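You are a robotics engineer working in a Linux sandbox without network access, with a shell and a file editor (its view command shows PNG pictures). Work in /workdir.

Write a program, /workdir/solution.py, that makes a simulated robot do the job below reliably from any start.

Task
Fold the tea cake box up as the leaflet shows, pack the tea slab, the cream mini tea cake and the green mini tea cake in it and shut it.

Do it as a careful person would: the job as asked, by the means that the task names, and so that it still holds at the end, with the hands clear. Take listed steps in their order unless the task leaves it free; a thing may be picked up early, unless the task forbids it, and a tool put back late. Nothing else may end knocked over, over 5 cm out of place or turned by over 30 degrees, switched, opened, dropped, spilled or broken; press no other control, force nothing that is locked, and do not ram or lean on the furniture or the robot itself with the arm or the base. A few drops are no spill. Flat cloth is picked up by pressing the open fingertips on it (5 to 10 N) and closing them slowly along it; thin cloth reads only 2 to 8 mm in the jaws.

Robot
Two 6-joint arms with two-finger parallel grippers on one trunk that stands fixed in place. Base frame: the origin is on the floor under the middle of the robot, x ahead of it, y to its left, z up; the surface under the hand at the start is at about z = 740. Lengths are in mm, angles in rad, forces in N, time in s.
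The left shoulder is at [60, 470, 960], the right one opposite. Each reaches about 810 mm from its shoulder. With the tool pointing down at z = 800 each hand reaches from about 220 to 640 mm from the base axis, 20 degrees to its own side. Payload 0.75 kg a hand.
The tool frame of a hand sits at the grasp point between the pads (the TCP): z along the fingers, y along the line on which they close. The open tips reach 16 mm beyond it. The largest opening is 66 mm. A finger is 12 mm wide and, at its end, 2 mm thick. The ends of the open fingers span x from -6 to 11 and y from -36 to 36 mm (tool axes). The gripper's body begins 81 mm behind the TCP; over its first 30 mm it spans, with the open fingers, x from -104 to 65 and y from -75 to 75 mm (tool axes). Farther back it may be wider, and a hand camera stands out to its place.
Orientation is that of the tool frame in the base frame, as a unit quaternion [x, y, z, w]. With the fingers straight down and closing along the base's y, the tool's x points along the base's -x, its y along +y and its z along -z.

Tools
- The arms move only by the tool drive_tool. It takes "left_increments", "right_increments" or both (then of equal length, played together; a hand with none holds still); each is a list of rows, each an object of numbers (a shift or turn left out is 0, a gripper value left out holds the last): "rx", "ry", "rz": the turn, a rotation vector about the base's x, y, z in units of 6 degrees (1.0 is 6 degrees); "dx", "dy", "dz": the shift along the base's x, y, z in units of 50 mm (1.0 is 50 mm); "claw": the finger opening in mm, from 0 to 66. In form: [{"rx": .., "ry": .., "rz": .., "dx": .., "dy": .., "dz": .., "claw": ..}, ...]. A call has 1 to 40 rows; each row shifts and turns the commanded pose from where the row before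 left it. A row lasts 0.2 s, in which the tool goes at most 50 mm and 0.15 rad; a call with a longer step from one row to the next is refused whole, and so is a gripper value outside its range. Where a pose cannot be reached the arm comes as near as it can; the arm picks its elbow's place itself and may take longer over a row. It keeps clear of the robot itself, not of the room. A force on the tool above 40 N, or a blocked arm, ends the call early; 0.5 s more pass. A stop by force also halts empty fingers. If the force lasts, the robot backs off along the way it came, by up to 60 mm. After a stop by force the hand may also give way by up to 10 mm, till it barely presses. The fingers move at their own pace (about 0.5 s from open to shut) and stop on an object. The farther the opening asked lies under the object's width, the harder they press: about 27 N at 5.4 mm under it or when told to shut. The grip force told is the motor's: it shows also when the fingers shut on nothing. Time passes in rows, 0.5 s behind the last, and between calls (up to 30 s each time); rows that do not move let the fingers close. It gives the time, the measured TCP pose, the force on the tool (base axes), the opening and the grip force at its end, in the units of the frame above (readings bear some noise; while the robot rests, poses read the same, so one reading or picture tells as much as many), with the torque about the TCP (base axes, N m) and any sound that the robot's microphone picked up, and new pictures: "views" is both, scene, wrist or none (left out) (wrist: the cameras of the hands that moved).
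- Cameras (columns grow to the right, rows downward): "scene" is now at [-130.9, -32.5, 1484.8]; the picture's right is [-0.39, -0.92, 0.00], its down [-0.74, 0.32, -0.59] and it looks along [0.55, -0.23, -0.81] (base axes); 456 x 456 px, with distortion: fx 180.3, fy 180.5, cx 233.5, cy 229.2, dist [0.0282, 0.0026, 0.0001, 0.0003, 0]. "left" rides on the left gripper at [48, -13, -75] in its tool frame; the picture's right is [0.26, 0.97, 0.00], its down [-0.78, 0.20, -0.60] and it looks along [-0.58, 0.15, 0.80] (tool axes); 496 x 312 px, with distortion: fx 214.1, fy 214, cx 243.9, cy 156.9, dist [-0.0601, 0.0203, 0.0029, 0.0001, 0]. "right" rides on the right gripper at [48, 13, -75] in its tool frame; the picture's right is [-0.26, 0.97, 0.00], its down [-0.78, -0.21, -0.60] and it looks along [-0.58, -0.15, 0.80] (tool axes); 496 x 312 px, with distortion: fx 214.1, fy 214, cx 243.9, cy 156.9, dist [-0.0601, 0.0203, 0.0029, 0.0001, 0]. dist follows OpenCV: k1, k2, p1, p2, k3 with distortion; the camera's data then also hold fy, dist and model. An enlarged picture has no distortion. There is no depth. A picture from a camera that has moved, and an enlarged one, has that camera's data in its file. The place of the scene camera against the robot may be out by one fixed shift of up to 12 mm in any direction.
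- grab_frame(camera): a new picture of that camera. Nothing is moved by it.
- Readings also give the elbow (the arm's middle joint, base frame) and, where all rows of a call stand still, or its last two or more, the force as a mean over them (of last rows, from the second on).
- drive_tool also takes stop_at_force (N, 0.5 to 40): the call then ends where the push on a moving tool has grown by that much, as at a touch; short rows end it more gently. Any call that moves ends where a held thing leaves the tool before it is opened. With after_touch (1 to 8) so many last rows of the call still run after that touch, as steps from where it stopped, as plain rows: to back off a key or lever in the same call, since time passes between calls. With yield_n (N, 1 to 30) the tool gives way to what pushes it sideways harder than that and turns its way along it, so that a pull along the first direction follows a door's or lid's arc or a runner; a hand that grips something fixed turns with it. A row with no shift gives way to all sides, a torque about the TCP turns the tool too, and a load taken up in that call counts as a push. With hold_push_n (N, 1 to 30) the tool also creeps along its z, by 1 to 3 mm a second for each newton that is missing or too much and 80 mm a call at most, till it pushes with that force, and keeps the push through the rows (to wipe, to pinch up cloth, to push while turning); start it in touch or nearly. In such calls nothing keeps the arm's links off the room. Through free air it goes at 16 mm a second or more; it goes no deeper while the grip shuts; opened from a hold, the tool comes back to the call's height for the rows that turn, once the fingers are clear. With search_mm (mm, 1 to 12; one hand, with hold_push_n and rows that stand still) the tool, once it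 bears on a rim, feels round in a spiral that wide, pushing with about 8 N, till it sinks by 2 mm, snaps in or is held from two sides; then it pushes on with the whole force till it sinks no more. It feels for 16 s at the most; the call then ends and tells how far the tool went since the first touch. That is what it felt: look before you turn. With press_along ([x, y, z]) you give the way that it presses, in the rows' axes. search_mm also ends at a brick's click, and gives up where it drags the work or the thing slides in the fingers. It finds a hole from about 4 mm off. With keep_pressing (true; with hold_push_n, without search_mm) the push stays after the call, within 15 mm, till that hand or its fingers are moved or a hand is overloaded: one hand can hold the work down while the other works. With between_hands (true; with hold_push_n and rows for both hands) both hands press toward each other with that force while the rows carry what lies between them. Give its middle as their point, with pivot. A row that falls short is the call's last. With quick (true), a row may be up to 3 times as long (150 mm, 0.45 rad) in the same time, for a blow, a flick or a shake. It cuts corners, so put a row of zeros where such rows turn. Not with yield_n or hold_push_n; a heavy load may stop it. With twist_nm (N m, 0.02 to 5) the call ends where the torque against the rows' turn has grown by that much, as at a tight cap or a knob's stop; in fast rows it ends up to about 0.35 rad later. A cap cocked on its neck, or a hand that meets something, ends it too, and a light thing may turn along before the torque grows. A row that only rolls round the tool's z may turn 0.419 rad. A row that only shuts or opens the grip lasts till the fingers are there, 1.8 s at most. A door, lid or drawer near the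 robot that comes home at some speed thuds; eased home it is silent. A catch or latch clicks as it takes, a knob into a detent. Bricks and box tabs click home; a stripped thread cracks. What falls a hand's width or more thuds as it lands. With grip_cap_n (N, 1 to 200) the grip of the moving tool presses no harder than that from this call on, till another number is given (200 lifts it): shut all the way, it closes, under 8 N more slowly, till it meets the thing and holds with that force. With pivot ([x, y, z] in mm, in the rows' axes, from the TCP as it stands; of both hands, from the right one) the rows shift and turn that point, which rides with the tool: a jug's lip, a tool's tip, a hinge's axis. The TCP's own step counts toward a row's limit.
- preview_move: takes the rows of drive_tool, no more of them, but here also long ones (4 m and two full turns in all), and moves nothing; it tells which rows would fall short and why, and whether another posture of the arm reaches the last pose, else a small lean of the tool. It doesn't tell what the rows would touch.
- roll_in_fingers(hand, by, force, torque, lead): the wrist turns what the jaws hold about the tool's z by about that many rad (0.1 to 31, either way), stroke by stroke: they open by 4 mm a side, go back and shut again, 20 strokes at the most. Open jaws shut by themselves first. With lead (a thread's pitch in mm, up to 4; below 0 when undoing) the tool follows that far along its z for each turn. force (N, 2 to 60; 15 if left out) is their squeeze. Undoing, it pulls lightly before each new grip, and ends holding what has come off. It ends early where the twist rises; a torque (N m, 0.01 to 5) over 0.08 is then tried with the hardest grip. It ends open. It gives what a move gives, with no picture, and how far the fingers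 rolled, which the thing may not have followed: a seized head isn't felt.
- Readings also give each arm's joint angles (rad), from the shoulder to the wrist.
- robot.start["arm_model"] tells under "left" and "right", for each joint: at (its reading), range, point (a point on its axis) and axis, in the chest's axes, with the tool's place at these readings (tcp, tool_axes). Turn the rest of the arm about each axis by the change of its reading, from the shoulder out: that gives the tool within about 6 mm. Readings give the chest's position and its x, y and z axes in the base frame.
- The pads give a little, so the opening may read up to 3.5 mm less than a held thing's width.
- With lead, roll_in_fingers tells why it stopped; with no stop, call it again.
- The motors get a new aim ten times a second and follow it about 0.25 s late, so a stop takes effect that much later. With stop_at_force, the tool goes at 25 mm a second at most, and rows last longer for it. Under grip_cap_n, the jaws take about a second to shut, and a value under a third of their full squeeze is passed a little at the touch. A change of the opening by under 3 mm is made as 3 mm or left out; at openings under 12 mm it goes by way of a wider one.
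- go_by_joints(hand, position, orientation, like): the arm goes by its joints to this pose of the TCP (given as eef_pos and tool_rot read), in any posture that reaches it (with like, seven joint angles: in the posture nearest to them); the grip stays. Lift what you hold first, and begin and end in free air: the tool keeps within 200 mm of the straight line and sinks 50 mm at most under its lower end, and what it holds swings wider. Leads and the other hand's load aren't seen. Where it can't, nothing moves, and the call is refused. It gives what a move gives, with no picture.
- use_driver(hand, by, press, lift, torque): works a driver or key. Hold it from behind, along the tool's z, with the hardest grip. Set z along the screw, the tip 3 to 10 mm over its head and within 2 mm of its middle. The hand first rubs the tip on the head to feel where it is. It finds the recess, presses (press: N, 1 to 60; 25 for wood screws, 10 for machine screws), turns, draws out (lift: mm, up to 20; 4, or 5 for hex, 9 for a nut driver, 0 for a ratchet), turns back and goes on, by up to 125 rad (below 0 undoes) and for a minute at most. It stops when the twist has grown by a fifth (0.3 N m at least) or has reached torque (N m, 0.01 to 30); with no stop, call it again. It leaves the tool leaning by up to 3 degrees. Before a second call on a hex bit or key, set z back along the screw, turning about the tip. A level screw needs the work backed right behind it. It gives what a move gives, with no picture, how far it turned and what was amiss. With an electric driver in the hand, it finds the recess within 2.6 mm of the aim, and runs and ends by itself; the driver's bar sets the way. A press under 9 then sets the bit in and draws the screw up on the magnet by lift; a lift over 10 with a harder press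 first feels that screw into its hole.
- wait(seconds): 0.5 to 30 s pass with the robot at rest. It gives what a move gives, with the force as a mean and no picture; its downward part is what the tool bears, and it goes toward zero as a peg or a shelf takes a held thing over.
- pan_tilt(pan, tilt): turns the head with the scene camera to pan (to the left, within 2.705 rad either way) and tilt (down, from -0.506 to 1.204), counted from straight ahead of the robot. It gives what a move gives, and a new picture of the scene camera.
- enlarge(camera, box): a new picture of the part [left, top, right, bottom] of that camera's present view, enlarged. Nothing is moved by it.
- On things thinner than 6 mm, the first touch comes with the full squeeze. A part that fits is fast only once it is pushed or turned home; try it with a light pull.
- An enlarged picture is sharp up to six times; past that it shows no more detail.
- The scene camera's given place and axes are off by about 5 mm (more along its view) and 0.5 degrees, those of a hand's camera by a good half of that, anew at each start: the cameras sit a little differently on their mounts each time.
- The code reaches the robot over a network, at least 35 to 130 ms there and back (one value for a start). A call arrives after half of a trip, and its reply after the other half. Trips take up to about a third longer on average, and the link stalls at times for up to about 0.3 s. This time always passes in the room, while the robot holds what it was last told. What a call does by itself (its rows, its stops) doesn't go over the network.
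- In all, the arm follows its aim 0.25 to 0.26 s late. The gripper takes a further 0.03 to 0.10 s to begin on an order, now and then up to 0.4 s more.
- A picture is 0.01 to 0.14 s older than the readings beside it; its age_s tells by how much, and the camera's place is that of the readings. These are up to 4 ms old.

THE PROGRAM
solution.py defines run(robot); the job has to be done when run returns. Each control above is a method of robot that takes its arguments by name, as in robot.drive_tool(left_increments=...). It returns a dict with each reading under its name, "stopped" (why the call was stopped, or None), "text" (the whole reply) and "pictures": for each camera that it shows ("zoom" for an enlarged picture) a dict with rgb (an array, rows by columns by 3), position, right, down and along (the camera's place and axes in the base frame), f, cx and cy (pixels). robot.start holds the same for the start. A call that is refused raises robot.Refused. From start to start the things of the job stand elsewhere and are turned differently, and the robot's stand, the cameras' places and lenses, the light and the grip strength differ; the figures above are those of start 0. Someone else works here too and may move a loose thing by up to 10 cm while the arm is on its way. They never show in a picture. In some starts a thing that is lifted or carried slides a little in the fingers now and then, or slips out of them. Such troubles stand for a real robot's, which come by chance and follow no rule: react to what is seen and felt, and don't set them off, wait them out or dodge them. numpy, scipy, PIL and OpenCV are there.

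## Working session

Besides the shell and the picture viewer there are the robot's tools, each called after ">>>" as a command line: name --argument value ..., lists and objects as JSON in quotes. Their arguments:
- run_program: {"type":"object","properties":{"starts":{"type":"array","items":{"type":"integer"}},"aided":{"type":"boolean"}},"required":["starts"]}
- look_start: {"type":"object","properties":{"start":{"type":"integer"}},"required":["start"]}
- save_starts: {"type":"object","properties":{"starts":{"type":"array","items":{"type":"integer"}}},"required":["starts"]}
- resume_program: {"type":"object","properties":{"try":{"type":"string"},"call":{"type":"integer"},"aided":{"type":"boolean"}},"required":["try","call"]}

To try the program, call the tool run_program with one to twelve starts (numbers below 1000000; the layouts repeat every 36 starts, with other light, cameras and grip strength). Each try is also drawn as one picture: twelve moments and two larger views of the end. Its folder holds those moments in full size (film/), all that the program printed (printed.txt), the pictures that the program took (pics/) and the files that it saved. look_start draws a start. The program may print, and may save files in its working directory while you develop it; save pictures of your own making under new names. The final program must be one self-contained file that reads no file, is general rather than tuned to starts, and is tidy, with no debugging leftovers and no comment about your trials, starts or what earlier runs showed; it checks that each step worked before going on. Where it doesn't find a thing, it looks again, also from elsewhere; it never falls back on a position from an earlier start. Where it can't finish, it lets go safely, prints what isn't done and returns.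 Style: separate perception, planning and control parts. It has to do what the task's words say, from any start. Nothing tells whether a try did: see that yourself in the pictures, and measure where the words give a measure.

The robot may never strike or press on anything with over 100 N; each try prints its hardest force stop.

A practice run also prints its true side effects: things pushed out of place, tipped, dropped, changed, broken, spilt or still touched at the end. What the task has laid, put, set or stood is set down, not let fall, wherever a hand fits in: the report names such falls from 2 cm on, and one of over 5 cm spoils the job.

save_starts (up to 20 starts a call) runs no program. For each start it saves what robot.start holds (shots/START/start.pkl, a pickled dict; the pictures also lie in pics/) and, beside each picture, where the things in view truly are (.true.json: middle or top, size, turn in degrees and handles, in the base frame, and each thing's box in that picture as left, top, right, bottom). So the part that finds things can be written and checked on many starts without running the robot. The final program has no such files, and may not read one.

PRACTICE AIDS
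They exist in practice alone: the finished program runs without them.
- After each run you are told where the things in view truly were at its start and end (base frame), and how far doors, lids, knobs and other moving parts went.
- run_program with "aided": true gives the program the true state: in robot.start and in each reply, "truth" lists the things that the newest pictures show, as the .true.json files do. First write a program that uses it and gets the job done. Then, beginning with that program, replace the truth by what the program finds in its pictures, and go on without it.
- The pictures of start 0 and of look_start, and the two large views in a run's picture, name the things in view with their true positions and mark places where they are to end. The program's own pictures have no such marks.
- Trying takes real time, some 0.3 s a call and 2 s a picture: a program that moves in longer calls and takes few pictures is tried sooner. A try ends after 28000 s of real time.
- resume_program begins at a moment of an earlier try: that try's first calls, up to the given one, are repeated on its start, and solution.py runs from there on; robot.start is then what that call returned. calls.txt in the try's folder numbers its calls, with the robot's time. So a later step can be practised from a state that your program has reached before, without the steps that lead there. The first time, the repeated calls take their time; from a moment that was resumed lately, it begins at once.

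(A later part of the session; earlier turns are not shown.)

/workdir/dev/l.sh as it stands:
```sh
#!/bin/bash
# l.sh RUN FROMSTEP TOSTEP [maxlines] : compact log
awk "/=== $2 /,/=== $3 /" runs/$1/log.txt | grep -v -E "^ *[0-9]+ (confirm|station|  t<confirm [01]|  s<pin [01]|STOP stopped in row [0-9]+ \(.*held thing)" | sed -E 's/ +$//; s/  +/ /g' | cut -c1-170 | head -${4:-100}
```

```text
The box is folded, packed and shut.
458 end t=1074 fw=89 top=77 inn=98 bw=87 lid=90 flap=86 FS=90 Ffe=90 Fbe=94 Fw=95 NS=89 Nfe=91 Nbe=96 Nw=94

start 25: the program ran to its end; ended at 1139 s after 482 calls; force stops 0; side effects: none; picture: runs/071_start25/film.png
truly, at the start (base frame, mm): tea cake box middle [432.0, 214.0, 741.0], turned -160.0 degrees; tea slab middle [487.0, -232.0, 750.0], turned 179.0 degrees; tea cake box inside top [433.0, 213.0, 743.0], turned -160.0 degrees; mini tea cake middle [296.0, -30.0, 750.0], turned -66.0 degrees; mini tea cake middle [573.0, -128.0, 750.0], turned 180.0 degrees; tea cake box right side middle [318.0, 172.0, 741.0], turned to 0.0 degrees (shut 90.0, open 0.0); tea cake box right lid wing middle [392.0, 6.0, 741.0], turned to 0.0 degrees (shut 90.0, open 0.0); tea cake box right front ear middle [286.0, 258.0, 741.0], turned to -0.0 degrees (shut 90.0, open 0.0); tea cake box right back ear middle [350.0, 86.0, 741.0], turned to 0.0 degrees (shut 90.0, open 0.0); tea cake box front wall middle [400.0, 300.0, 741.0], turned to -0.0 degrees (shut 90.0, open 0.0); tea cake box back wall middle [464.0, 128.0, 741.0], turned to -0.0 degrees (shut 90.0, open 0.0); tea cake box lid flap middle [523.0, -30.0, 741.0], turned to 0.0 degrees (shut 90.0, open 0.0); tea cake box wall top middle [390.0, 327.0, 741.0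], turned to -0.0 degrees (shut 90.0, open 0.0); tea cake box inner wall middle [381.0, 353.0, 741.0], turned to -0.0 degrees (shut 90.0, open 0.0); tea cake box lid middle [495.0, 47.0, 741.0], turned to -0.0 degrees (shut 90.0, open 0.0); tea cake box left side middle [546.0, 257.0, 741.0], turned to 0.0 degrees (shut 90.0, open 0.0)
truly, at the end (base frame, mm): tea cake box middle [384.0, 39.0, 741.0], turned 179.0 degrees; tea slab middle [391.0, 3.0, 753.0], turned -4.0 degrees; tea cake box inside top [384.0, 38.0, 743.0], turned 179.0 degrees; mini tea cake middle [422.0, 63.0, 753.0], turned -97.0 degrees; mini tea cake middle [344.0, 61.0, 753.0], turned 99.0 degrees; blue sample tube middle [478.0, -560.0, 803.0], turned -90.0 degrees; filling block middle [450.0, -620.0, 754.0], turned -90.0 degrees; tea cake box wall top middle [386.0, 103.0, 792.0], turned to 80.6 degrees (shut 90.0, open 0.0); tea cake box front wall middle [386.0, 106.0, 767.0], turned to 89.5 degrees (shut 90.0, open 0.0); tea cake box inner wall middle [386.0, 99.0, 768.0], turned to 98.5 degrees (shut 90.0, open 0.0); tea cake box lid flap middle [385.0, 95.0, 769.0], turned to 86.6 degrees (shut 90.0, open 0.0); tea cake box lid middle [384.0, 32.0, 791.0], turned to 93.1 degrees (shut 90.0, open 0.0); tea cake box right side middle [288.0, 41.0, 767.0], turned to 89.6 degrees (shut 90.0, open 0.0); tea cake box right lid wing middle [293.0, 37.0, 772.0], turned to 93.2 degrees (shut 90.0, open 0.0); leaflet middle [722.0, 515.0, 873.0], turned -76.0 degrees; tea cake box back wall middle [383.0, -28.0, 767.0], turned to 87.5 degrees (shut 90.0, open 0.0)
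truly, parts that move: tea cake box right side turns from 90 (shut) to 0 (open) degrees: 0 at the start, 0 to 160.3 on the way, 89.6 at the end; tea cake box right lid wing turns from 90 (shut) to 0 (open) degrees: 0 at the start, 0 to 172 on the way, 93.2 at the end; tea cake box right front ear turns from 90 (shut) to 0 (open) degrees: -0 at the start, -71.7 to 172 on the way, 89.6 at the end; tea cake box right back ear turns from 90 (shut) to 0 (open) degrees: 0 at the start, -71 to 172 on the way, 89.7 at the end; tea cake box front wall turns from 90 (shut) to 0 (open) degrees: -0 at the start, -0.1 to 90.6 on the way, 89.5 at the end; tea cake box back wall turns from 90 (shut) to 0 (open) degrees: -0 at the start, -0.6 to 90.5 on the way, 87.5 at the end; tea cake box lid flap turns from 90 (shut) to 0 (open) degrees: 0 at the start, 0 to 119.8 on the way, 86.6 at the end; tea cake box wall top turns from 90 (shut) to 0 (open) degrees: -0 at the start, -3.1 to 83 on the way, 80.6 at the end
 39 bench 248 640 box [436.9 212.9  20.3]
381 TROUBLE the tea slab has moved
The box is folded, packed and shut.
482 end t=1139 fw=89 top=76 inn=98 bw=87 lid=96 flap=86 FS=90 Ffe=90 Fbe=95 Fw=96 NS=88 Nfe=90 Nbe=96 Nw=94
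```

```bash
cd /workdir && ls runs | tail -15 && grep === runs/071_start19/log.txt && cat src/e_job.py
```

```text
070_start6
070_start7
070_start9
071_start14
071_start17
071_start18
071_start19
071_start2
071_start20
071_start21
071_start22
071_start23
071_start24
071_start25
071_start4
  1 === 0 find the things t=1
 39 === 1 fold the far side wall t=105
121 === 2 fold the near side wall t=296
148 === 3 fold the far back ear in t=359
170 === 4 fold the far front ear in t=418
184 === 5 fold the near back ear in t=465
197 === 6 fold the near front ear in t=507
211 === 7 bend the inner wall up t=554
226 === 8 crease the inner wall t=596
240 === 9 roll the front wall over the ears t=636
281 === 10 fold the far wing t=724
306 === 11 fold the near wing t=787
334 === 12 fold the flap t=846
352 === 13 pack the tea slab t=887
386 === 14 pack the cream cake t=965
407 === 15 pack the green cake t=1000
428 === 16 raise the back wall t=1042
443 === 17 shut the lid t=1085

# ---------------------------------------------------------------------------------------------------------------------
# The job
# ---------------------------------------------------------------------------------------------------------------------

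def apart(pose, other):
    """How far apart two poses of a thing are, with a degree counted as 2 mm."""
    return np.linalg.norm(pose[:2] - other[:2]) + 2 * abs(wrapped(pose[2] - other[2], 180))


class Job:
    """The steps of the job. Each one is tried until a look with the hands clear shows that it is done."""

    TRIES = 5

    def __init__(self, robot):
        self.belief = Belief()
        self.eyes, self.moves, self.bench = Eyes(robot, self.belief), Moves(robot, self.belief), None
        self.teas = [Tea(name) for name in ('tea slab', 'cream cake', 'green cake')]

    def steps(self):
        ears = [Ear(f'{end} {side} ear') for end in ENDS for side in ('back', 'front')]
        return [('find the things', self.prepare),
                *((f'fold the {end} side wall', self.fold, CREASES[end + ' side']) for end in ENDS),
                *((f'fold the {ear.panel} in', self.fold_ear, ear) for ear in ears),
                ('bend the inner wall up', self.fold, BEGUN_CREASE),
                ('crease the inner wall', self.fold, CREASES['inner wall']),
                ('roll the front wall over the ears', self.build_front),
                *((f'fold the {panel}', self.fold, CREASES[panel]) for panel in ('far wing', 'near wing', 'flap')),
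                *((f'pack the {tea.name}', self.pack, tea) for tea in self.teas),
                ('raise the back wall', self.raise_back),
                ('shut the lid', self.shut)]

    @property
    def box(self):
        return self.belief.box()

    def achieve(self, action, done, *details):
        """Repeat an action, with the number of the try, until `done` says that it has worked."""
        reason = 'it did not hold'
        for attempt in range(self.TRIES):
            try:
                action(attempt, *details)
                self.moves.lift_clear()
            except Trouble as trouble:
                reason = trouble
                self.moves.withdraw()
                if isinstance(trouble, OutOfReach):
                    self.bench.closer = self.bench.closer + 10 * trouble.way
            if done():
                self.bench.closer = NONE
                return
        raise Trouble(reason)

    def look(self, *panels, states=({},)):
        """Park the hands, find the box again in one of these states, and measure the folds of these panels."""
        close_ups = [self.eyes.wrist(hand) for hand in self.moves.hands if panels and hand.aim()[0][2] < TABLE + 200]
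        self.moves.park()
        if not self.eyes.track_box(panels, close_ups, states):
            self.eyes.find_box(panels, close_ups, states)
        for tea in self.teas:
            if tea.packed_in:
                tea.pose, tea.packed_in = self.box.carried(tea.pose, tea.packed_in), self.box
        return self.box.folds

    def confirm(self, hand):
        """With the hands poised, make sure that the box still lies where they were sent."""
        self.moves.go()
        before = self.belief['pose']
        if not (self.eyes.track_box() or self.eyes.sight_box(hand)) or apart(before, self.belief['pose']) > 15:
            raise Trouble('the box has moved')

    def pin(self, hand, holder, spot, force=Moves.HOLD):
        """Hold the blank down with one hand, and see from the other one where it now lies."""
        self.confirm(hand)
        self.moves.hold(holder, spot, force)
        self.moves.go()
        self.belief.loosen('pose', (1.5, 1.5, 0.5))
        if not self.eyes.sight_box(hand):
            self.confirm(hand)

    def prepare(self):
        self.moves.park()
        self.eyes.find_box()
        for hand in self.moves.hands:
            self.calibrate(hand)
        self.eyes.find_tea(*self.teas)
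        self.bench = Bench(self.eyes.survey().not_table(self.box, self.teas), self.belief['right'])

    def calibrate(self, hand):
        """Look at the flat blank from many sides, to learn where the hand truly is."""
        for _ in range(self.TRIES):
            before, sighted = copy.deepcopy(self.belief), 0
            for point, rot in calibration_views(hand.side, self.box):
                hand.swing(point, rot, 66)
                hand.shift(NONE, rows=2)
                self.moves.go()
                sighted += self.eyes.sight_box(hand, tries=8)
            self.look()
            if sighted > 3 and apart(before['pose'], self.belief['pose']) < 25:
                return
            self.belief.adopt(before)
            self.eyes.find_box()
        raise Trouble(f'the {hand.name} camera does not make out the box')

    def station(self, work):
        """Slide the box to where there is room for a piece of work."""
        for drags in range(8):
            goal = self.bench.station(work, self.box, slack=max(1, drags / 3))
            if goal is None:
                return
            if not drags:
                self.clear_lane()
            spots = self.bench.drag_spots(self.box, goal)
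            hands = [hand for hand in self.moves.hands if hand.name in spots]
            for hand in hands:
                self.moves.poise_to_hold(hand, *spots[hand.name])
            self.confirm(hands[0])
            for hand in hands:
                self.moves.hold(hand, spots[hand.name][0], 8)
            self.moves.go()
            self.moves.drag(hands, goal if len(hands) > 1 else vec(*goal[:2], self.box.pose[2]))
            self.belief.guess('pose', goal)
            self.look()
        raise Trouble('the box cannot be brought within reach')

    def others(self, tea):
        return [other for other in self.teas if other is not tea]

    def clear_lane(self):
        """Set aside any tea that the blank would run into."""
        loose = [tea for tea in self.teas if not tea.packed_in]
        self.eyes.refind_tea(*loose)
        for tea in sorted(loose, key=lambda tea: tea.pose[1]):
            def done():
                self.look()
                self.eyes.refind_tea(tea)
                return not self.bench.in_the_way(tea)

            if self.bench.in_the_way(tea):
                self.achieve(self.set_aside, done, tea)

    def fold(self, crease):
        panels = [crease.panel] + [name for name in NAMES if PANELS[name][0] == crease.panel and 'ear' in name]
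        if crease.panel == 'inner wall':
            panels = ['front wall', 'inner wall', 'far side', 'near side']
        self.achieve(self.try_fold, lambda: self.look(*panels)[crease.panel] >= crease.least, crease)

    def try_fold(self, _, crease):
        moves = self.moves
        hand, holder = moves.pair(crease.hand)
        self.station(crease.panel)
        moves.poise(hand, crease.tip, crease.start, crease.rot, crease.opening)
        if crease is BEGUN_CREASE:
            moves.poise(holder, HEEL, crease.held_at, BEGUN_HOLD, 0, height=90)
        else:
            moves.poise_to_hold(holder, crease.held_at)
        self.pin(hand, holder, crease.held_at)
        if self.box.folds[crease.panel] < 7 or not crease.over:
            hinge = moves.pry(hand, holder, crease)
        else:
            hinge = moves.touch_down(hand, crease)
        if crease.over:
            moves.push_over(hand, holder, crease, hinge)
        self.belief.guess(crease.panel, crease.springs_to, 5)
        if crease.panel == 'inner wall':
            self.belief.guess('wall top', crease.springs_to / 9 - 1, 2)

    def fold_ear(self, ear):
        self.achieve(self.try_ear, lambda: self.look(ear.wall, ear.panel, ear.wall)[ear.panel] >= 87, ear)

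    def try_ear(self, _, ear):
        moves = self.moves
        hand, holder = moves.pair(ear.hand)
        self.station(ear.station)
        moves.poise(hand, ear.tip, ear.sweep(-80), ear.rot, 66)
        moves.poise_to_hold(holder, ear.held_at)
        self.pin(hand, holder, ear.held_at, 12)
        if self.box.folds[ear.panel] < 60:
            moves.swing_ear(hand, ear)
        moves.pinch_ear(hand, ear)
        self.belief.guess(ear.panel, 94, 5)
        if ear.front:
            moves.nudge_wall(hand, ear)

    def build_front(self):
        self.achieve(self.try_front, lambda: self.look('front wall', 'far side', 'near side')['front wall'] > 83)
        self.belief.expect(LATCHED, 1.5)

    def try_front(self, _):
        moves, x, spot = self.moves, 58, (-12, -36)
        self.station('inner wall')
        start = self.box.folds['front wall']
        moves.poise(moves.left, TIP, (x, 123), attitude(0), 66, height=110)
        moves.poise_to_hold(moves.right, spot, 32)
        self.pin(moves.left, moves.right, spot, 21)
        for end in ENDS:
            if self.box.folds[end + ' side'] < 83:
                moves.nudge_wall(moves.left, Ear(end + ' front ear'))
        if start < 30:
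            moves.lift_front_wall(x)
        try:
            if start < 30:
                moves.crease_front_wall(x)
            else:
                moves.push_front_wall(x, start - 9, 33, 60, back=60)
            moves.stand_front_wall(x, start if start >= 30 else UNLATCHED['front wall'])
            moves.roll_inner_wall(x)
            moves.pinch_front(x)
            self.belief.expect(LATCHED, 1.5)
            self.belief.loosen('pose', (3, 3, 1.5))
            self.eyes.sight_box(moves.right)
            moves.latch()
        except Trouble:
            self.belief.expect(UNLATCHED, 6)
            raise

    def set_aside(self, _, tea):
        transfer = self.bench.transfer(tea, self.box, self.others(tea), into_box=False)
        if transfer is None:
            raise Trouble(f'the hand has no way to the {tea.name}')
        self.carry(tea, transfer)

    def is_packed(self, tea):
        self.eyes.refind_tea(tea)
        tea.packed_in = self.box if self.bench.inside(tea, self.box) else None
        return bool(tea.packed_in)

    def pack(self, tea):
        self.achieve(self.try_pack, lambda: self.look() and self.is_packed(tea), tea)

    def try_pack(self, attempt, tea):
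        self.station('inside')
        self.eyes.refind_tea(tea)
        transfer = self.bench.transfer(tea, self.box, self.others(tea), into_box=True)
        if transfer:
            self.carry(tea, transfer, self.box)
        else:
            self.set_aside(attempt, tea)

    def carry(self, tea, transfer, box=None):
        """Move a piece of tea, into the `box` if one is given, looking closely before both the grip and the release."""
        moves, hand, planned, spot = self.moves, self.moves.right, tea.pose, transfer.spot
        moves.poise_over(tea, transfer.take)
        moves.over(tea.pose, transfer.take, 35)
        moves.go()
        if not self.eyes.track_tea(tea, self.eyes.wrist(hand)) or apart(planned, tea.pose) > 30:
            raise Trouble(f'the {tea.name} has moved')
        moves.take(tea, turnd(Z, 0 if tea.round else tea.pose[2] - planned[2]) @ transfer.take, transfer.height)
        moves.over(spot, transfer.put, transfer.height, pace=20)
        moves.go()
        if not moves.holds(tea):
            raise Trouble(f'the {tea.name} slipped out of the fingers')
        if box:
            self.confirm(hand)
            self.eyes.sight_box(hand)
            spot = self.box.carried(spot, box)
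        held = hand.where()[0] - GRIP_HEIGHT * Z
        tea.pose = vec(*held[:2], spot[2], held[2])
        self.eyes.track_tea(tea, self.eyes.wrist(hand), (4, 4, 4, 2))
        moves.set_down(tea, spot, vec(*tea.pose[:2], tea.pose[3]) - held, box.along(0, 8, 0) if box else NONE)

    def raise_back(self):
        for tea in self.teas:
            if not self.is_packed(tea):
                self.pack(tea)
        self.achieve(self.try_back, lambda: is_raised(self.look(states=LID_STATES)))

    def try_back(self, _):
        moves = self.moves
        self.station('back wall')
        start = self.box.folds['back wall']
        moves.poise_to_hold(moves.left, FLOOR_GAP, 18)
        moves.poise(moves.right, TIP, (0, -280), attitude(0, 90, 28), 34)
        self.pin(moves.right, moves.left, FLOOR_GAP)
        if start < 18:
            moves.lift_lid()
        moves.raise_lid(max(20, start - 5))

    def shut(self):
        def done():
            folds = self.look(states=LID_STATES)
            return folds['back wall'] > 80 and folds['back wall'] + folds['lid'] > 174

        self.achieve(self.try_shut, done)

    def try_shut(self, attempt):
        moves = self.moves
        if not is_raised(self.box.folds):
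            return self.try_back(attempt)
        self.station('lid')
        moves.poise(moves.left, TIP, (0, 100), attitude(0, -90, 50), 0, height=100)
        moves.poise(moves.right, TIP, (0, -270), attitude(0, 90, 40), 0, height=130)
        self.confirm(moves.left)
        for hand in moves.hands:
            self.eyes.sight_box(hand)
        back, lid = self.box.folds['back wall'], self.box.folds['lid']
        moves.tip_lid(back, lid)
        if lid < 74:
            moves.tuck_flap()
        return moves.press_lid()


def run(robot):
    job = Job(robot)
    steps = job.steps()
    for number, (_, step, *details) in enumerate(steps):
        try:
            step(*details)
        except Trouble as trouble:
            job.moves.withdraw()
            with contextlib.suppress(Trouble):
                job.moves.park()
            print(f'Stopped, because {trouble}. Not done:', '; '.join(what for what, *_ in steps[number:]))
            return
    print('The box is folded, packed and shut.')
```

```bash
cd /workdir && dev/l.sh 071_start19 12 13; dev/l.sh 071_start19 16 99 140; ls runs/071_start19 runs/071_start19/film
```

```text
334 === 12 fold the flap t=846
337 pin L[11,-143,3] e[-4,-1,1] F[-3,4,20] o0
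339 touch_down R[-29,-288,1] e[-4,1,3] F[-4,-2,18] o35
340 bite L[12,-143,3] e[-3,-2,0] F[1,8,21] o0 R[-27,-279,1] e[-2,2,0] F[1,-15,11] o37
341 pry R[-30,-270,12] e[-5,6,-4] F[-3,-17,-5] o37 flap=14 box=[425, 138, -1]
342 pry R[-30,-269,15] e[-5,6,-3] F[-2,-18,-3] o37 flap=20
343 pry R[-30,-267,20] e[-5,7,0] F[-4,-19,0] o37 flap=28
344 bite L[14,-143,3] e[-1,-1,1] F[5,-3,16] o0 R[-30,-271,1] e[-5,8,0] F[4,0,0] o35 flap=9
345 push_over L[14,-143,3] e[-1,-1,1] F[-2,4,18] o0 R[-24,-222,30] e[1,1,2] F[-3,-9,3] o35 flap=110
346 push_over L[14,-143,3] e[-1,-1,1] F[3,-2,18] o0 R[-27,-287,95] e[-2,-1,-1] F[0,0,-3] o35 flap=58
352 t<look 0.98/504 [425.8 133.5 -1.5] err [-0.2 -4.5 -0.5] flap=58(58)
352 === 13 pack the tea slab t=887
428 === 16 raise the back wall t=1042
434 pin L[-3,5,3] e[-3,1,1] F[2,-2,18] o0
436 grip R[-1,-249,10] e[-1,-1,-6] F[-4,-2,3] o33
437 grip R[-1,-245,12] e[-1,3,-5] F[-4,-2,6] o2 flap=60
438 lift_lid R[-1,-216,145] e[-1,-3,-6] F[0,0,-2] o50 flap=58 bw=22
439 raise_lid R[-3,-68,147] e[-3,1,-4] F[-5,-6,-1] o0 lid=8 bw=85
440 raise_lid R[-1,-235,131] e[-1,-2,-7] F[3,1,-4] o0 bw=33
443 t<look 0.98/487 [387.6 45.7 -0.4] err [-0.4 -5.3 -0.4] bw=34(33) lid=-0(0) flap=59(58) lid=0
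443 === 17 shut the lid t=1085
446 s<try_shut 0.95/143 [387.7 45.5 -0.4] err [-0.3 -5.5 -0.4]
447 s<try_shut 1.01/123 [387.8 45.5 -0.4] err [-0.2 -5.5 -0.4]
448 tip_lid L[-1,70,42] e[-1,1,2] F[-4,3,2] o0 R[-1,-165,37] e[-1,-1,-6] F[-3,-2,3] o0
449 tip_lid L[-4,67,39] e[-4,-2,-1] F[-2,4,0] o0 R[-3,-46,50] e[-3,-1,-11] F[-3,-8,6] o66 lid=69 bw=90 top=81 Fbe=90 box=[387, 48, 0]
449 felt lid=70 r=52 box [387.8 43.3 -0.4] err [ 0.8 -4.7 -0.4]
450 tuck_flap L[-2,98,106] e[-2,0,1] F[5,-2,-4] o0 R[-4,-50,48] e[-4,-2,-11] F[4,5,0] o66
450 felt lid=73 r=52 box [387.7 35.6 -0.4] err [ 0.7 -11.4 -0.4]
451 tuck_flap L[-1,52,83] e[-1,3,1] F[-4,10,3] o0 R[-5,-49,48] e[-5,-1,-11] F[2,-2,0] o66 flap=76 lid=76 bw=86 Fbe=89 box=[388, 39, -1]
451 felt lid=73 r=52 box [387.7 29.5 -0.4] err [-0.3 -9.5 0.6]
452 tuck_flap L[4,54,80] e[4,1,20] F[-6,17,23] o0 R[0,-45,48] e[0,-2,3] F[-12,-24,21] o66 flap=76 lid=77 box=[393, 35, -1]
452 felt lid=74 r=52 box [387.7 27.3 -0.4] err [-5.3 -7.7 0.6]
453 press_lid L[-2,87,72] e[-2,1,3] F[4,-3,-2] o0 R[-1,-44,44] e[-1,-1,0] F[1,1,4] o66 flap=58 lid=81
453 felt lid=78 r=52 box [387.7 25.9 -0.4] err [-5.3 -9.1 -0.4]
454 press_lid R[0,-39,36] e[0,3,1] F[-8,-10,20] o66 flap=22 Nbe=92 lid=86 bw=91 Fbe=93
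455 press_lid R[0,-57,85] e[0,-2,-8] F[5,4,-3] o66 flap=49 Nbe=90 lid=57 bw=74 Fbe=89 box=[394, 37, -1]
458 t<look 0.98/458 [393.5 31.1 -0.6] err [-0.5 -5.9 0.4] bw=52(68) lid=48(50) flap=54(49) lid=50 bw=68
461 s<try_shut 0.83/124 [393.6 31. -0.6] err [-0.4 -6. 0.4]
462 s<try_shut 0.86/74 [393.3 31. -0.7] err [-0.7 -6. 0.3]
463 tip_lid L[0,70,41] e[0,1,1] F[-5,4,2] o0 R[-2,-131,63] e[-2,0,-7] F[-5,-2,2] o66 bw=51
464 tip_lid L[-3,66,40] e[-3,-3,0] F[0,3,2] o0 R[-4,-47,50] e[-4,-2,-10] F[-6,-9,8] o66 lid=69 bw=90 box=[394, 32, 0]
464 felt lid=70 r=52 box [393.3 28.1 -0.7] err [-0.7 -3.9 -0.7]
465 tuck_flap L[-1,99,107] e[-1,1,2] F[3,-3,-4] o0 R[-5,-50,46] e[-5,-2,-12] F[3,5,-1] o66 flap=46 lid=77 bw=86 Fw=93
465 felt lid=75 r=52 box [393.2 20.1 -0.7] err [ -0.8 -11.9 -0.7]
466 tuck_flap L[-3,49,83] e[-3,0,2] F[-6,11,4] o0 R[-7,-48,47] e[-7,0,-12] F[2,-2,-1] o66 Nw=92 flap=62 box=[395, 21, -1]
466 felt lid=74 r=52 box [393.1 14.3 -0.7] err [-1.9 -6.7 0.3]
467 tuck_flap L[-1,55,63] e[-1,1,3] F[3,4,4] o0 R[-3,-44,37] e[-3,-1,-8] F[-4,-10,7] o66 Nw=91 flap=32 lid=87 bw=88 box=[397, 18, -1]
467 felt lid=86 r=52 box [393.1 11.6 -0.7] err [-3.9 -6.4 0.3]
468 press_lid L[-1,87,70] e[-1,0,1] F[3,-3,-4] o0 R[-3,-42,37] e[-3,1,-7] F[4,6,1] o66 flap=34 bw=87
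468 felt lid=86 r=52 box [393.1 10.7 -0.7] err [-3.9 -7.3 0.3]
469 press_lid R[-1,-37,36] e[-1,5,1] F[-6,-6,20] o66 flap=22 Nbe=92 bw=90 Fbe=92 box=[398, 20, 0]
470 press_lid R[-2,-57,86] e[-2,-2,-7] F[4,5,-3] o66 flap=50 Nbe=89 lid=75 bw=86 Fbe=89
473 t<look 0.98/455 [398.2 14.6 -0.6] err [-0.8 -5.4 -0.6] bw=52(51) lid=50(52) flap=54(50) lid=52 bw=51 Fw=92
476 s<try_shut 0.83/123 [398.3 14.4 -0.7] err [-0.7 -5.6 -0.7]
477 s<try_shut 0.84/76 [398.1 14.4 -0.7] err [-0.9 -5.6 -0.7]
478 tip_lid L[-1,70,41] e[-1,1,1] F[-4,3,2] o0 R[-1,-129,63] e[-1,-1,-7] F[-4,-2,2] o66
479 tip_lid L[-3,67,41] e[-3,-2,1] F[-1,5,2] o0 R[-3,-46,50] e[-3,-2,-11] F[-6,-8,9] o66 Nbe=91 lid=71 bw=89 Fbe=92 box=[399, 16, 0]
479 felt lid=70 r=51 box [398. 12. -0.7] err [-1. -4. -0.7]
480 tuck_flap L[-3,99,107] e[-3,1,2] F[5,-3,-3] o0 R[-4,-50,47] e[-4,-2,-11] F[3,4,-2] o66 flap=46 Nbe=89 lid=76 bw=86 Fbe=89
480 felt lid=73 r=51 box [398. 4.7 -0.7] err [ -1. -11.3 -0.7]
481 tuck_flap L[-4,48,84] e[-4,-1,3] F[-5,8,4] o0 R[-8,-48,46] e[-8,1,-12] F[4,1,-4] o66 flap=53 lid=79 box=[399, 7, -1]
481 felt lid=75 r=51 box [397.9 -0.4 -0.7] err [-1.1 -7.4 0.3]
482 tuck_flap L[-2,54,62] e[-2,0,2] F[4,3,4] o0 R[-5,-43,36] e[-5,0,-9] F[-7,-11,10] o66 flap=27 lid=89 bw=88 box=[400, 5, 0]
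482 felt lid=87 r=51 box [397.9 -1.9 -0.7] err [-2.1 -6.9 -0.7]
483 press_lid L[-1,88,71] e[-1,1,2] F[4,-3,-4] o0 R[-5,-41,36] e[-5,2,-9] F[1,1,4] o66
483 felt lid=87 r=51 box [397.9 -2.2 -0.7] err [-2.1 -7.2 -0.7]
484 press_lid R[-1,-37,35] e[-1,5,0] F[-8,-6,20] o66 flap=18 Nbe=91 lid=88 bw=90 inn=98 Fbe=91 box=[403, 8, 0]
485 press_lid R[-1,-57,85] e[-1,-1,-8] F[5,4,-3] o66 flap=45 Nbe=89 lid=77 bw=86 Fbe=89
488 t<look 0.98/445 [402. 1.7 -0.4] err [-1. -5.3 -0.4] bw=53(52) lid=51(53) flap=50(46) lid=53 bw=52
492 drag L[-22,48,3] e[-4,4,1] F[2,-4,2] o0 lid=51 bw=48 box=[392, 34, 0]
494 t<look 0.78/359 [389.9 28.1 -0.2] err [-2.1 -5.9 -0.2]
497 s<try_shut FAIL 0.64/96 [389.7 28.4 -0.3] err [-2.3 -5.6 -0.3]
498 s<try_shut FAIL 0.53/47 [390.8 27.9 -0.2] err [-1.2 -6.1 -0.2]
499 tip_lid L[-1,71,42] e[-1,2,2] F[-5,3,3] o0 R[-2,-129,62] e[-2,-1,-7] F[-4,-3,3] o66
500 tip_lid L[-4,67,40] e[-4,-2,0] F[-1,6,2] o0 R[-3,-46,49] e[-3,-2,-11] F[-6,-9,9] o66 flap=47 Nbe=91 lid=73 bw=88 Fbe=91 box=[391, 30, 0]
500 felt lid=70 r=51 box [390.1 26.3 -0.2] err [-0.9 -3.7 -0.2]
501 tuck_flap L[-3,98,108] e[-3,0,3] F[4,-3,-3] o0 R[-3,-50,46] e[-3,-2,-12] F[4,3,-1] o66 flap=42 Nbe=89 lid=77 bw=86 Fbe=89
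501 felt lid=74 r=51 box [390.1 19.2 -0.2] err [ -0.9 -10.8 -0.2]
502 tuck_flap L[-6,46,84] e[-6,-3,3] F[-5,7,4] o0 R[-8,-47,45] e[-8,2,-12] F[3,1,-2] o66 flap=43 lid=79 box=[391, 21, 1]
502 felt lid=75 r=51 box [390.1 15.4 -0.2] err [-0.9 -5.6 -1.2]
503 tuck_flap L[-8,50,63] e[-8,-4,3] F[1,0,2] o0 R[-5,-39,36] e[-5,4,-8] F[-4,-6,6] o66 Nw=90 flap=30 lid=88 bw=88 box=[393, 24, 0]
503 felt lid=86 r=51 box [390.1 17.4 -0.2] err [-2.9 -6.6 -0.2]
504 press_lid L[-1,87,72] e[-1,1,3] F[4,-3,-4] o0 R[-4,-40,36] e[-4,3,-8] F[-4,-4,7] o66
504 felt lid=87 r=51 box [390.1 18.7 -0.2] err [-2.9 -6.3 -0.2]
505 press_lid R[-1,-37,35] e[-1,5,0] F[-6,-6,20] o66 flap=18 Nbe=92 lid=87 bw=90 Fbe=92 box=[397, 28, 0]
506 press_lid R[0,-57,83] e[0,-2,-9] F[4,4,-3] o66 flap=43 Nbe=89 lid=77 bw=86 top=80 Fbe=89
509 t<look 0.98/454 [395.5 22.5 -0. ] err [-1.5 -5.5 -0. ] bw=53(52) lid=51(53) flap=48(44) lid=53 bw=52
512 s<try_shut 0.81/118 [395.4 22.6 -0.1] err [-1.6 -5.4 -0.1]
513 s<try_shut 0.99/84 [395.3 22.6 -0.1] err [-1.7 -5.4 -0.1]
514 tip_lid L[0,70,42] e[0,1,2] F[-4,5,2] o0 R[0,-127,62] e[0,0,-8] F[-4,-3,3] o66
515 tip_lid L[0,67,42] e[0,-2,2] F[0,3,2] o0 R[-3,-47,50] e[-3,-3,-11] F[-6,-11,8] o66 flap=44 Nbe=92 lid=72 bw=88 Fbe=92 box=[397, 24, 0]
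515 felt lid=70 r=51 box [395.3 20.2 -0.1] err [-1.7 -3.8 -0.1]
516 tuck_flap L[-2,99,108] e[-2,1,3] F[5,-3,-4] o0 R[-3,-51,46] e[-3,-2,-11] F[4,4,-1] o66 flap=41 Nbe=89 lid=77 bw=86 Fw=91 Fbe=89
516 felt lid=74 r=51 box [395.3 12.6 -0.1] err [ -1.7 -10.4 -0.1]
517 tuck_flap L[-5,46,85] e[-5,-3,3] F[-4,5,3] o0 R[-9,-47,45] e[-9,1,-13] F[2,0,-3] o66 flap=43 lid=79 box=[397, 15, 0]
517 felt lid=76 r=51 box [395.2 8.1 -0.1] err [-1.8 -6.9 -0.1]
518 tuck_flap L[-10,46,62] e[-10,-7,2] F[2,-1,2] o0 R[-7,-37,36] e[-7,6,-8] F[-4,-6,7] o66 flap=36 Nbe=90 lid=85 bw=90 Fbe=90 box=[398, 18, 0]
518 felt lid=86 r=51 box [395.3 12.3 -0.1] err [-2.7 -5.7 -0.1]
519 press_lid L[-2,87,71] e[-2,1,2] F[4,-3,-3] o0 R[-6,-39,36] e[-6,4,-8] F[-4,-5,7] o66 flap=34 box=[399, 20, 0]
519 felt lid=87 r=51 box [395.3 14.8 -0.1] err [-3.7 -5.2 -0.1]
520 press_lid R[0,-37,35] e[0,5,0] F[-7,-8,21] o66 flap=16 lid=87 box=[404, 25, 0]
521 press_lid R[0,-56,83] e[0,-1,-10] F[5,5,-4] o66 flap=41 Nbe=89 lid=79 bw=86 Fbe=89
524 t<look 0.98/444 [403.3 19.9 -0.1] err [-1.7 -5.1 -0.1] bw=53(52) lid=52(53) flap=45(42) lid=53 bw=52
524 TROUBLE it did not hold
525 let_go L[-75,381,251] e[-1,1,1] F[4,0,0] o0 R[-73,-422,243] e[-1,-2,-7] F[1,0,-1] o66
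526 let_go R[-73,-422,243] e[-1,-2,-7] F[0,0,0] o66
526 end t=1344 fw=89 top=75 inn=98 bw=53 lid=52 flap=45 FS=90 Ffe=90 Fbe=96 Fw=96 NS=88 Nfe=90 Nbe=96 Nw=94
runs/071_start19:
calls.txt
film
film.png
log.txt
o006_scene.jpg
o008_left.jpg
o010_left.jpg
o012_left.jpg
o014_left.jpg
o016_left.jpg
o018_left.jpg
o020_scene.jpg
o022_right.jpg
o024_right.jpg
o026_right.jpg
o028_right.jpg
o030_right.jpg
o032_right.jpg
o034_scene.jpg
o036_tea.jpg
o037_tea.jpg
o038_tea.jpg
o040_tea.jpg
o041_tea.jpg
o042_tea.jpg
o045_tea.jpg
o052_tea.jpg
o058_scene.jpg
o059_tea.jpg
o062_tea.jpg
o069_tea.jpg
o075_scene.jpg
o076_tea.jpg
o079_tea.jpg
o085_tea.jpg
o092_scene.jpg
o093_tea.jpg
o095_scene.jpg
o099_scene.jpg
o101_scene.jpg
o105_scene.jpg
o107_scene.jpg
o109_left.jpg
o121_scene.jpg
o122_tea.jpg
o123_tea.jpg
o124_tea.jpg
o126_scene.jpg
o130_scene.jpg
o132_scene.jpg
o134_right.jpg
o148_scene.jpg
o149_tea.jpg
o150_tea.jpg
o151_tea.jpg
o153_scene.jpg
o157_scene.jpg
o159_scene.jpg
o161_right.jpg
o170_scene.jpg
o172_scene.jpg
o174_left.jpg
o184_scene.jpg
o186_scene.jpg
o188_right.jpg
o197_scene.jpg
o199_scene.jpg
o201_left.jpg
o211_scene.jpg
o213_scene.jpg
o215_left.jpg
o226_scene.jpg
o228_scene.jpg
o230_left.jpg
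o240_scene.jpg
o242_scene.jpg
o244_left.jpg
o266_right.jpg
o281_scene.jpg
o282_tea.jpg
o283_tea.jpg
o284_tea.jpg
o286_scene.jpg
o290_scene.jpg
o292_scene.jpg
o294_right.jpg
o306_scene.jpg
o307_tea.jpg
o308_tea.jpg
o309_tea.jpg
o311_scene.jpg
o315_scene.jpg
o317_scene.jpg
o319_right.jpg
o334_scene.jpg
o336_scene.jpg
o338_right.jpg
o352_scene.jpg
o353_tea.jpg
o354_tea.jpg
o355_tea.jpg
o357_scene.jpg
o361_scene.jpg
o363_scene.jpg
o367_scene.jpg
o368_tea.jpg
o371_tea.jpg
o377_scene.jpg
o378_right.jpg
o379_tea.jpg
o385_scene.jpg
o386_tea.jpg
o387_tea.jpg
o390_tea.jpg
o397_scene.jpg
o398_right.jpg
o399_tea.jpg
o406_scene.jpg
o407_tea.jpg
o408_tea.jpg
o411_tea.jpg
o418_scene.jpg
o419_right.jpg
o420_tea.jpg
o427_scene.jpg
o428_tea.jpg
o429_tea.jpg
o430_tea.jpg
o431_tea.jpg
o433_scene.jpg
o435_right.jpg
o443_scene.jpg
o445_scene.jpg
o446_left.jpg
o447_right.jpg
o458_scene.jpg
o460_scene.jpg
o461_left.jpg
o462_right.jpg
o473_scene.jpg
o475_scene.jpg
o476_left.jpg
o477_right.jpg
o488_scene.jpg
o490_scene.jpg
o494_scene.jpg
o496_scene.jpg
o497_left.jpg
o498_right.jpg
o509_scene.jpg
o511_scene.jpg
o512_left.jpg
o513_right.jpg
o524_scene.jpg
pics
printed.txt
snap001.pkl
snap039.pkl
snap058.pkl
snap075.pkl
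snap092.pkl
snap099.pkl
snap105.pkl
snap121.pkl
snap130.pkl
snap148.pkl
snap157.pkl
snap170.pkl
snap184.pkl
snap197.pkl
snap211.pkl
snap226.pkl
snap240.pkl
snap281.pkl
snap290.pkl
snap306.pkl
snap315.pkl
snap334.pkl
snap352.pkl
snap361.pkl
snap367.pkl
snap385.pkl
snap386.pkl
snap406.pkl
snap407.pkl
snap427.pkl
snap428.pkl
snap443.pkl
snap458.pkl
snap473.pkl
snap488.pkl
snap494.pkl
snap509.pkl
snap524.pkl
snap526.pkl
solution.py

runs/071_start19/film:
00_0s.png
01_42s.png
02_92s.png
03_148s.png
04_222s.png
05_317s.png
06_399s.png
07_568s.png
08_805s.png
09_1000s.png
10_1167s.png
11_1344s.png
```

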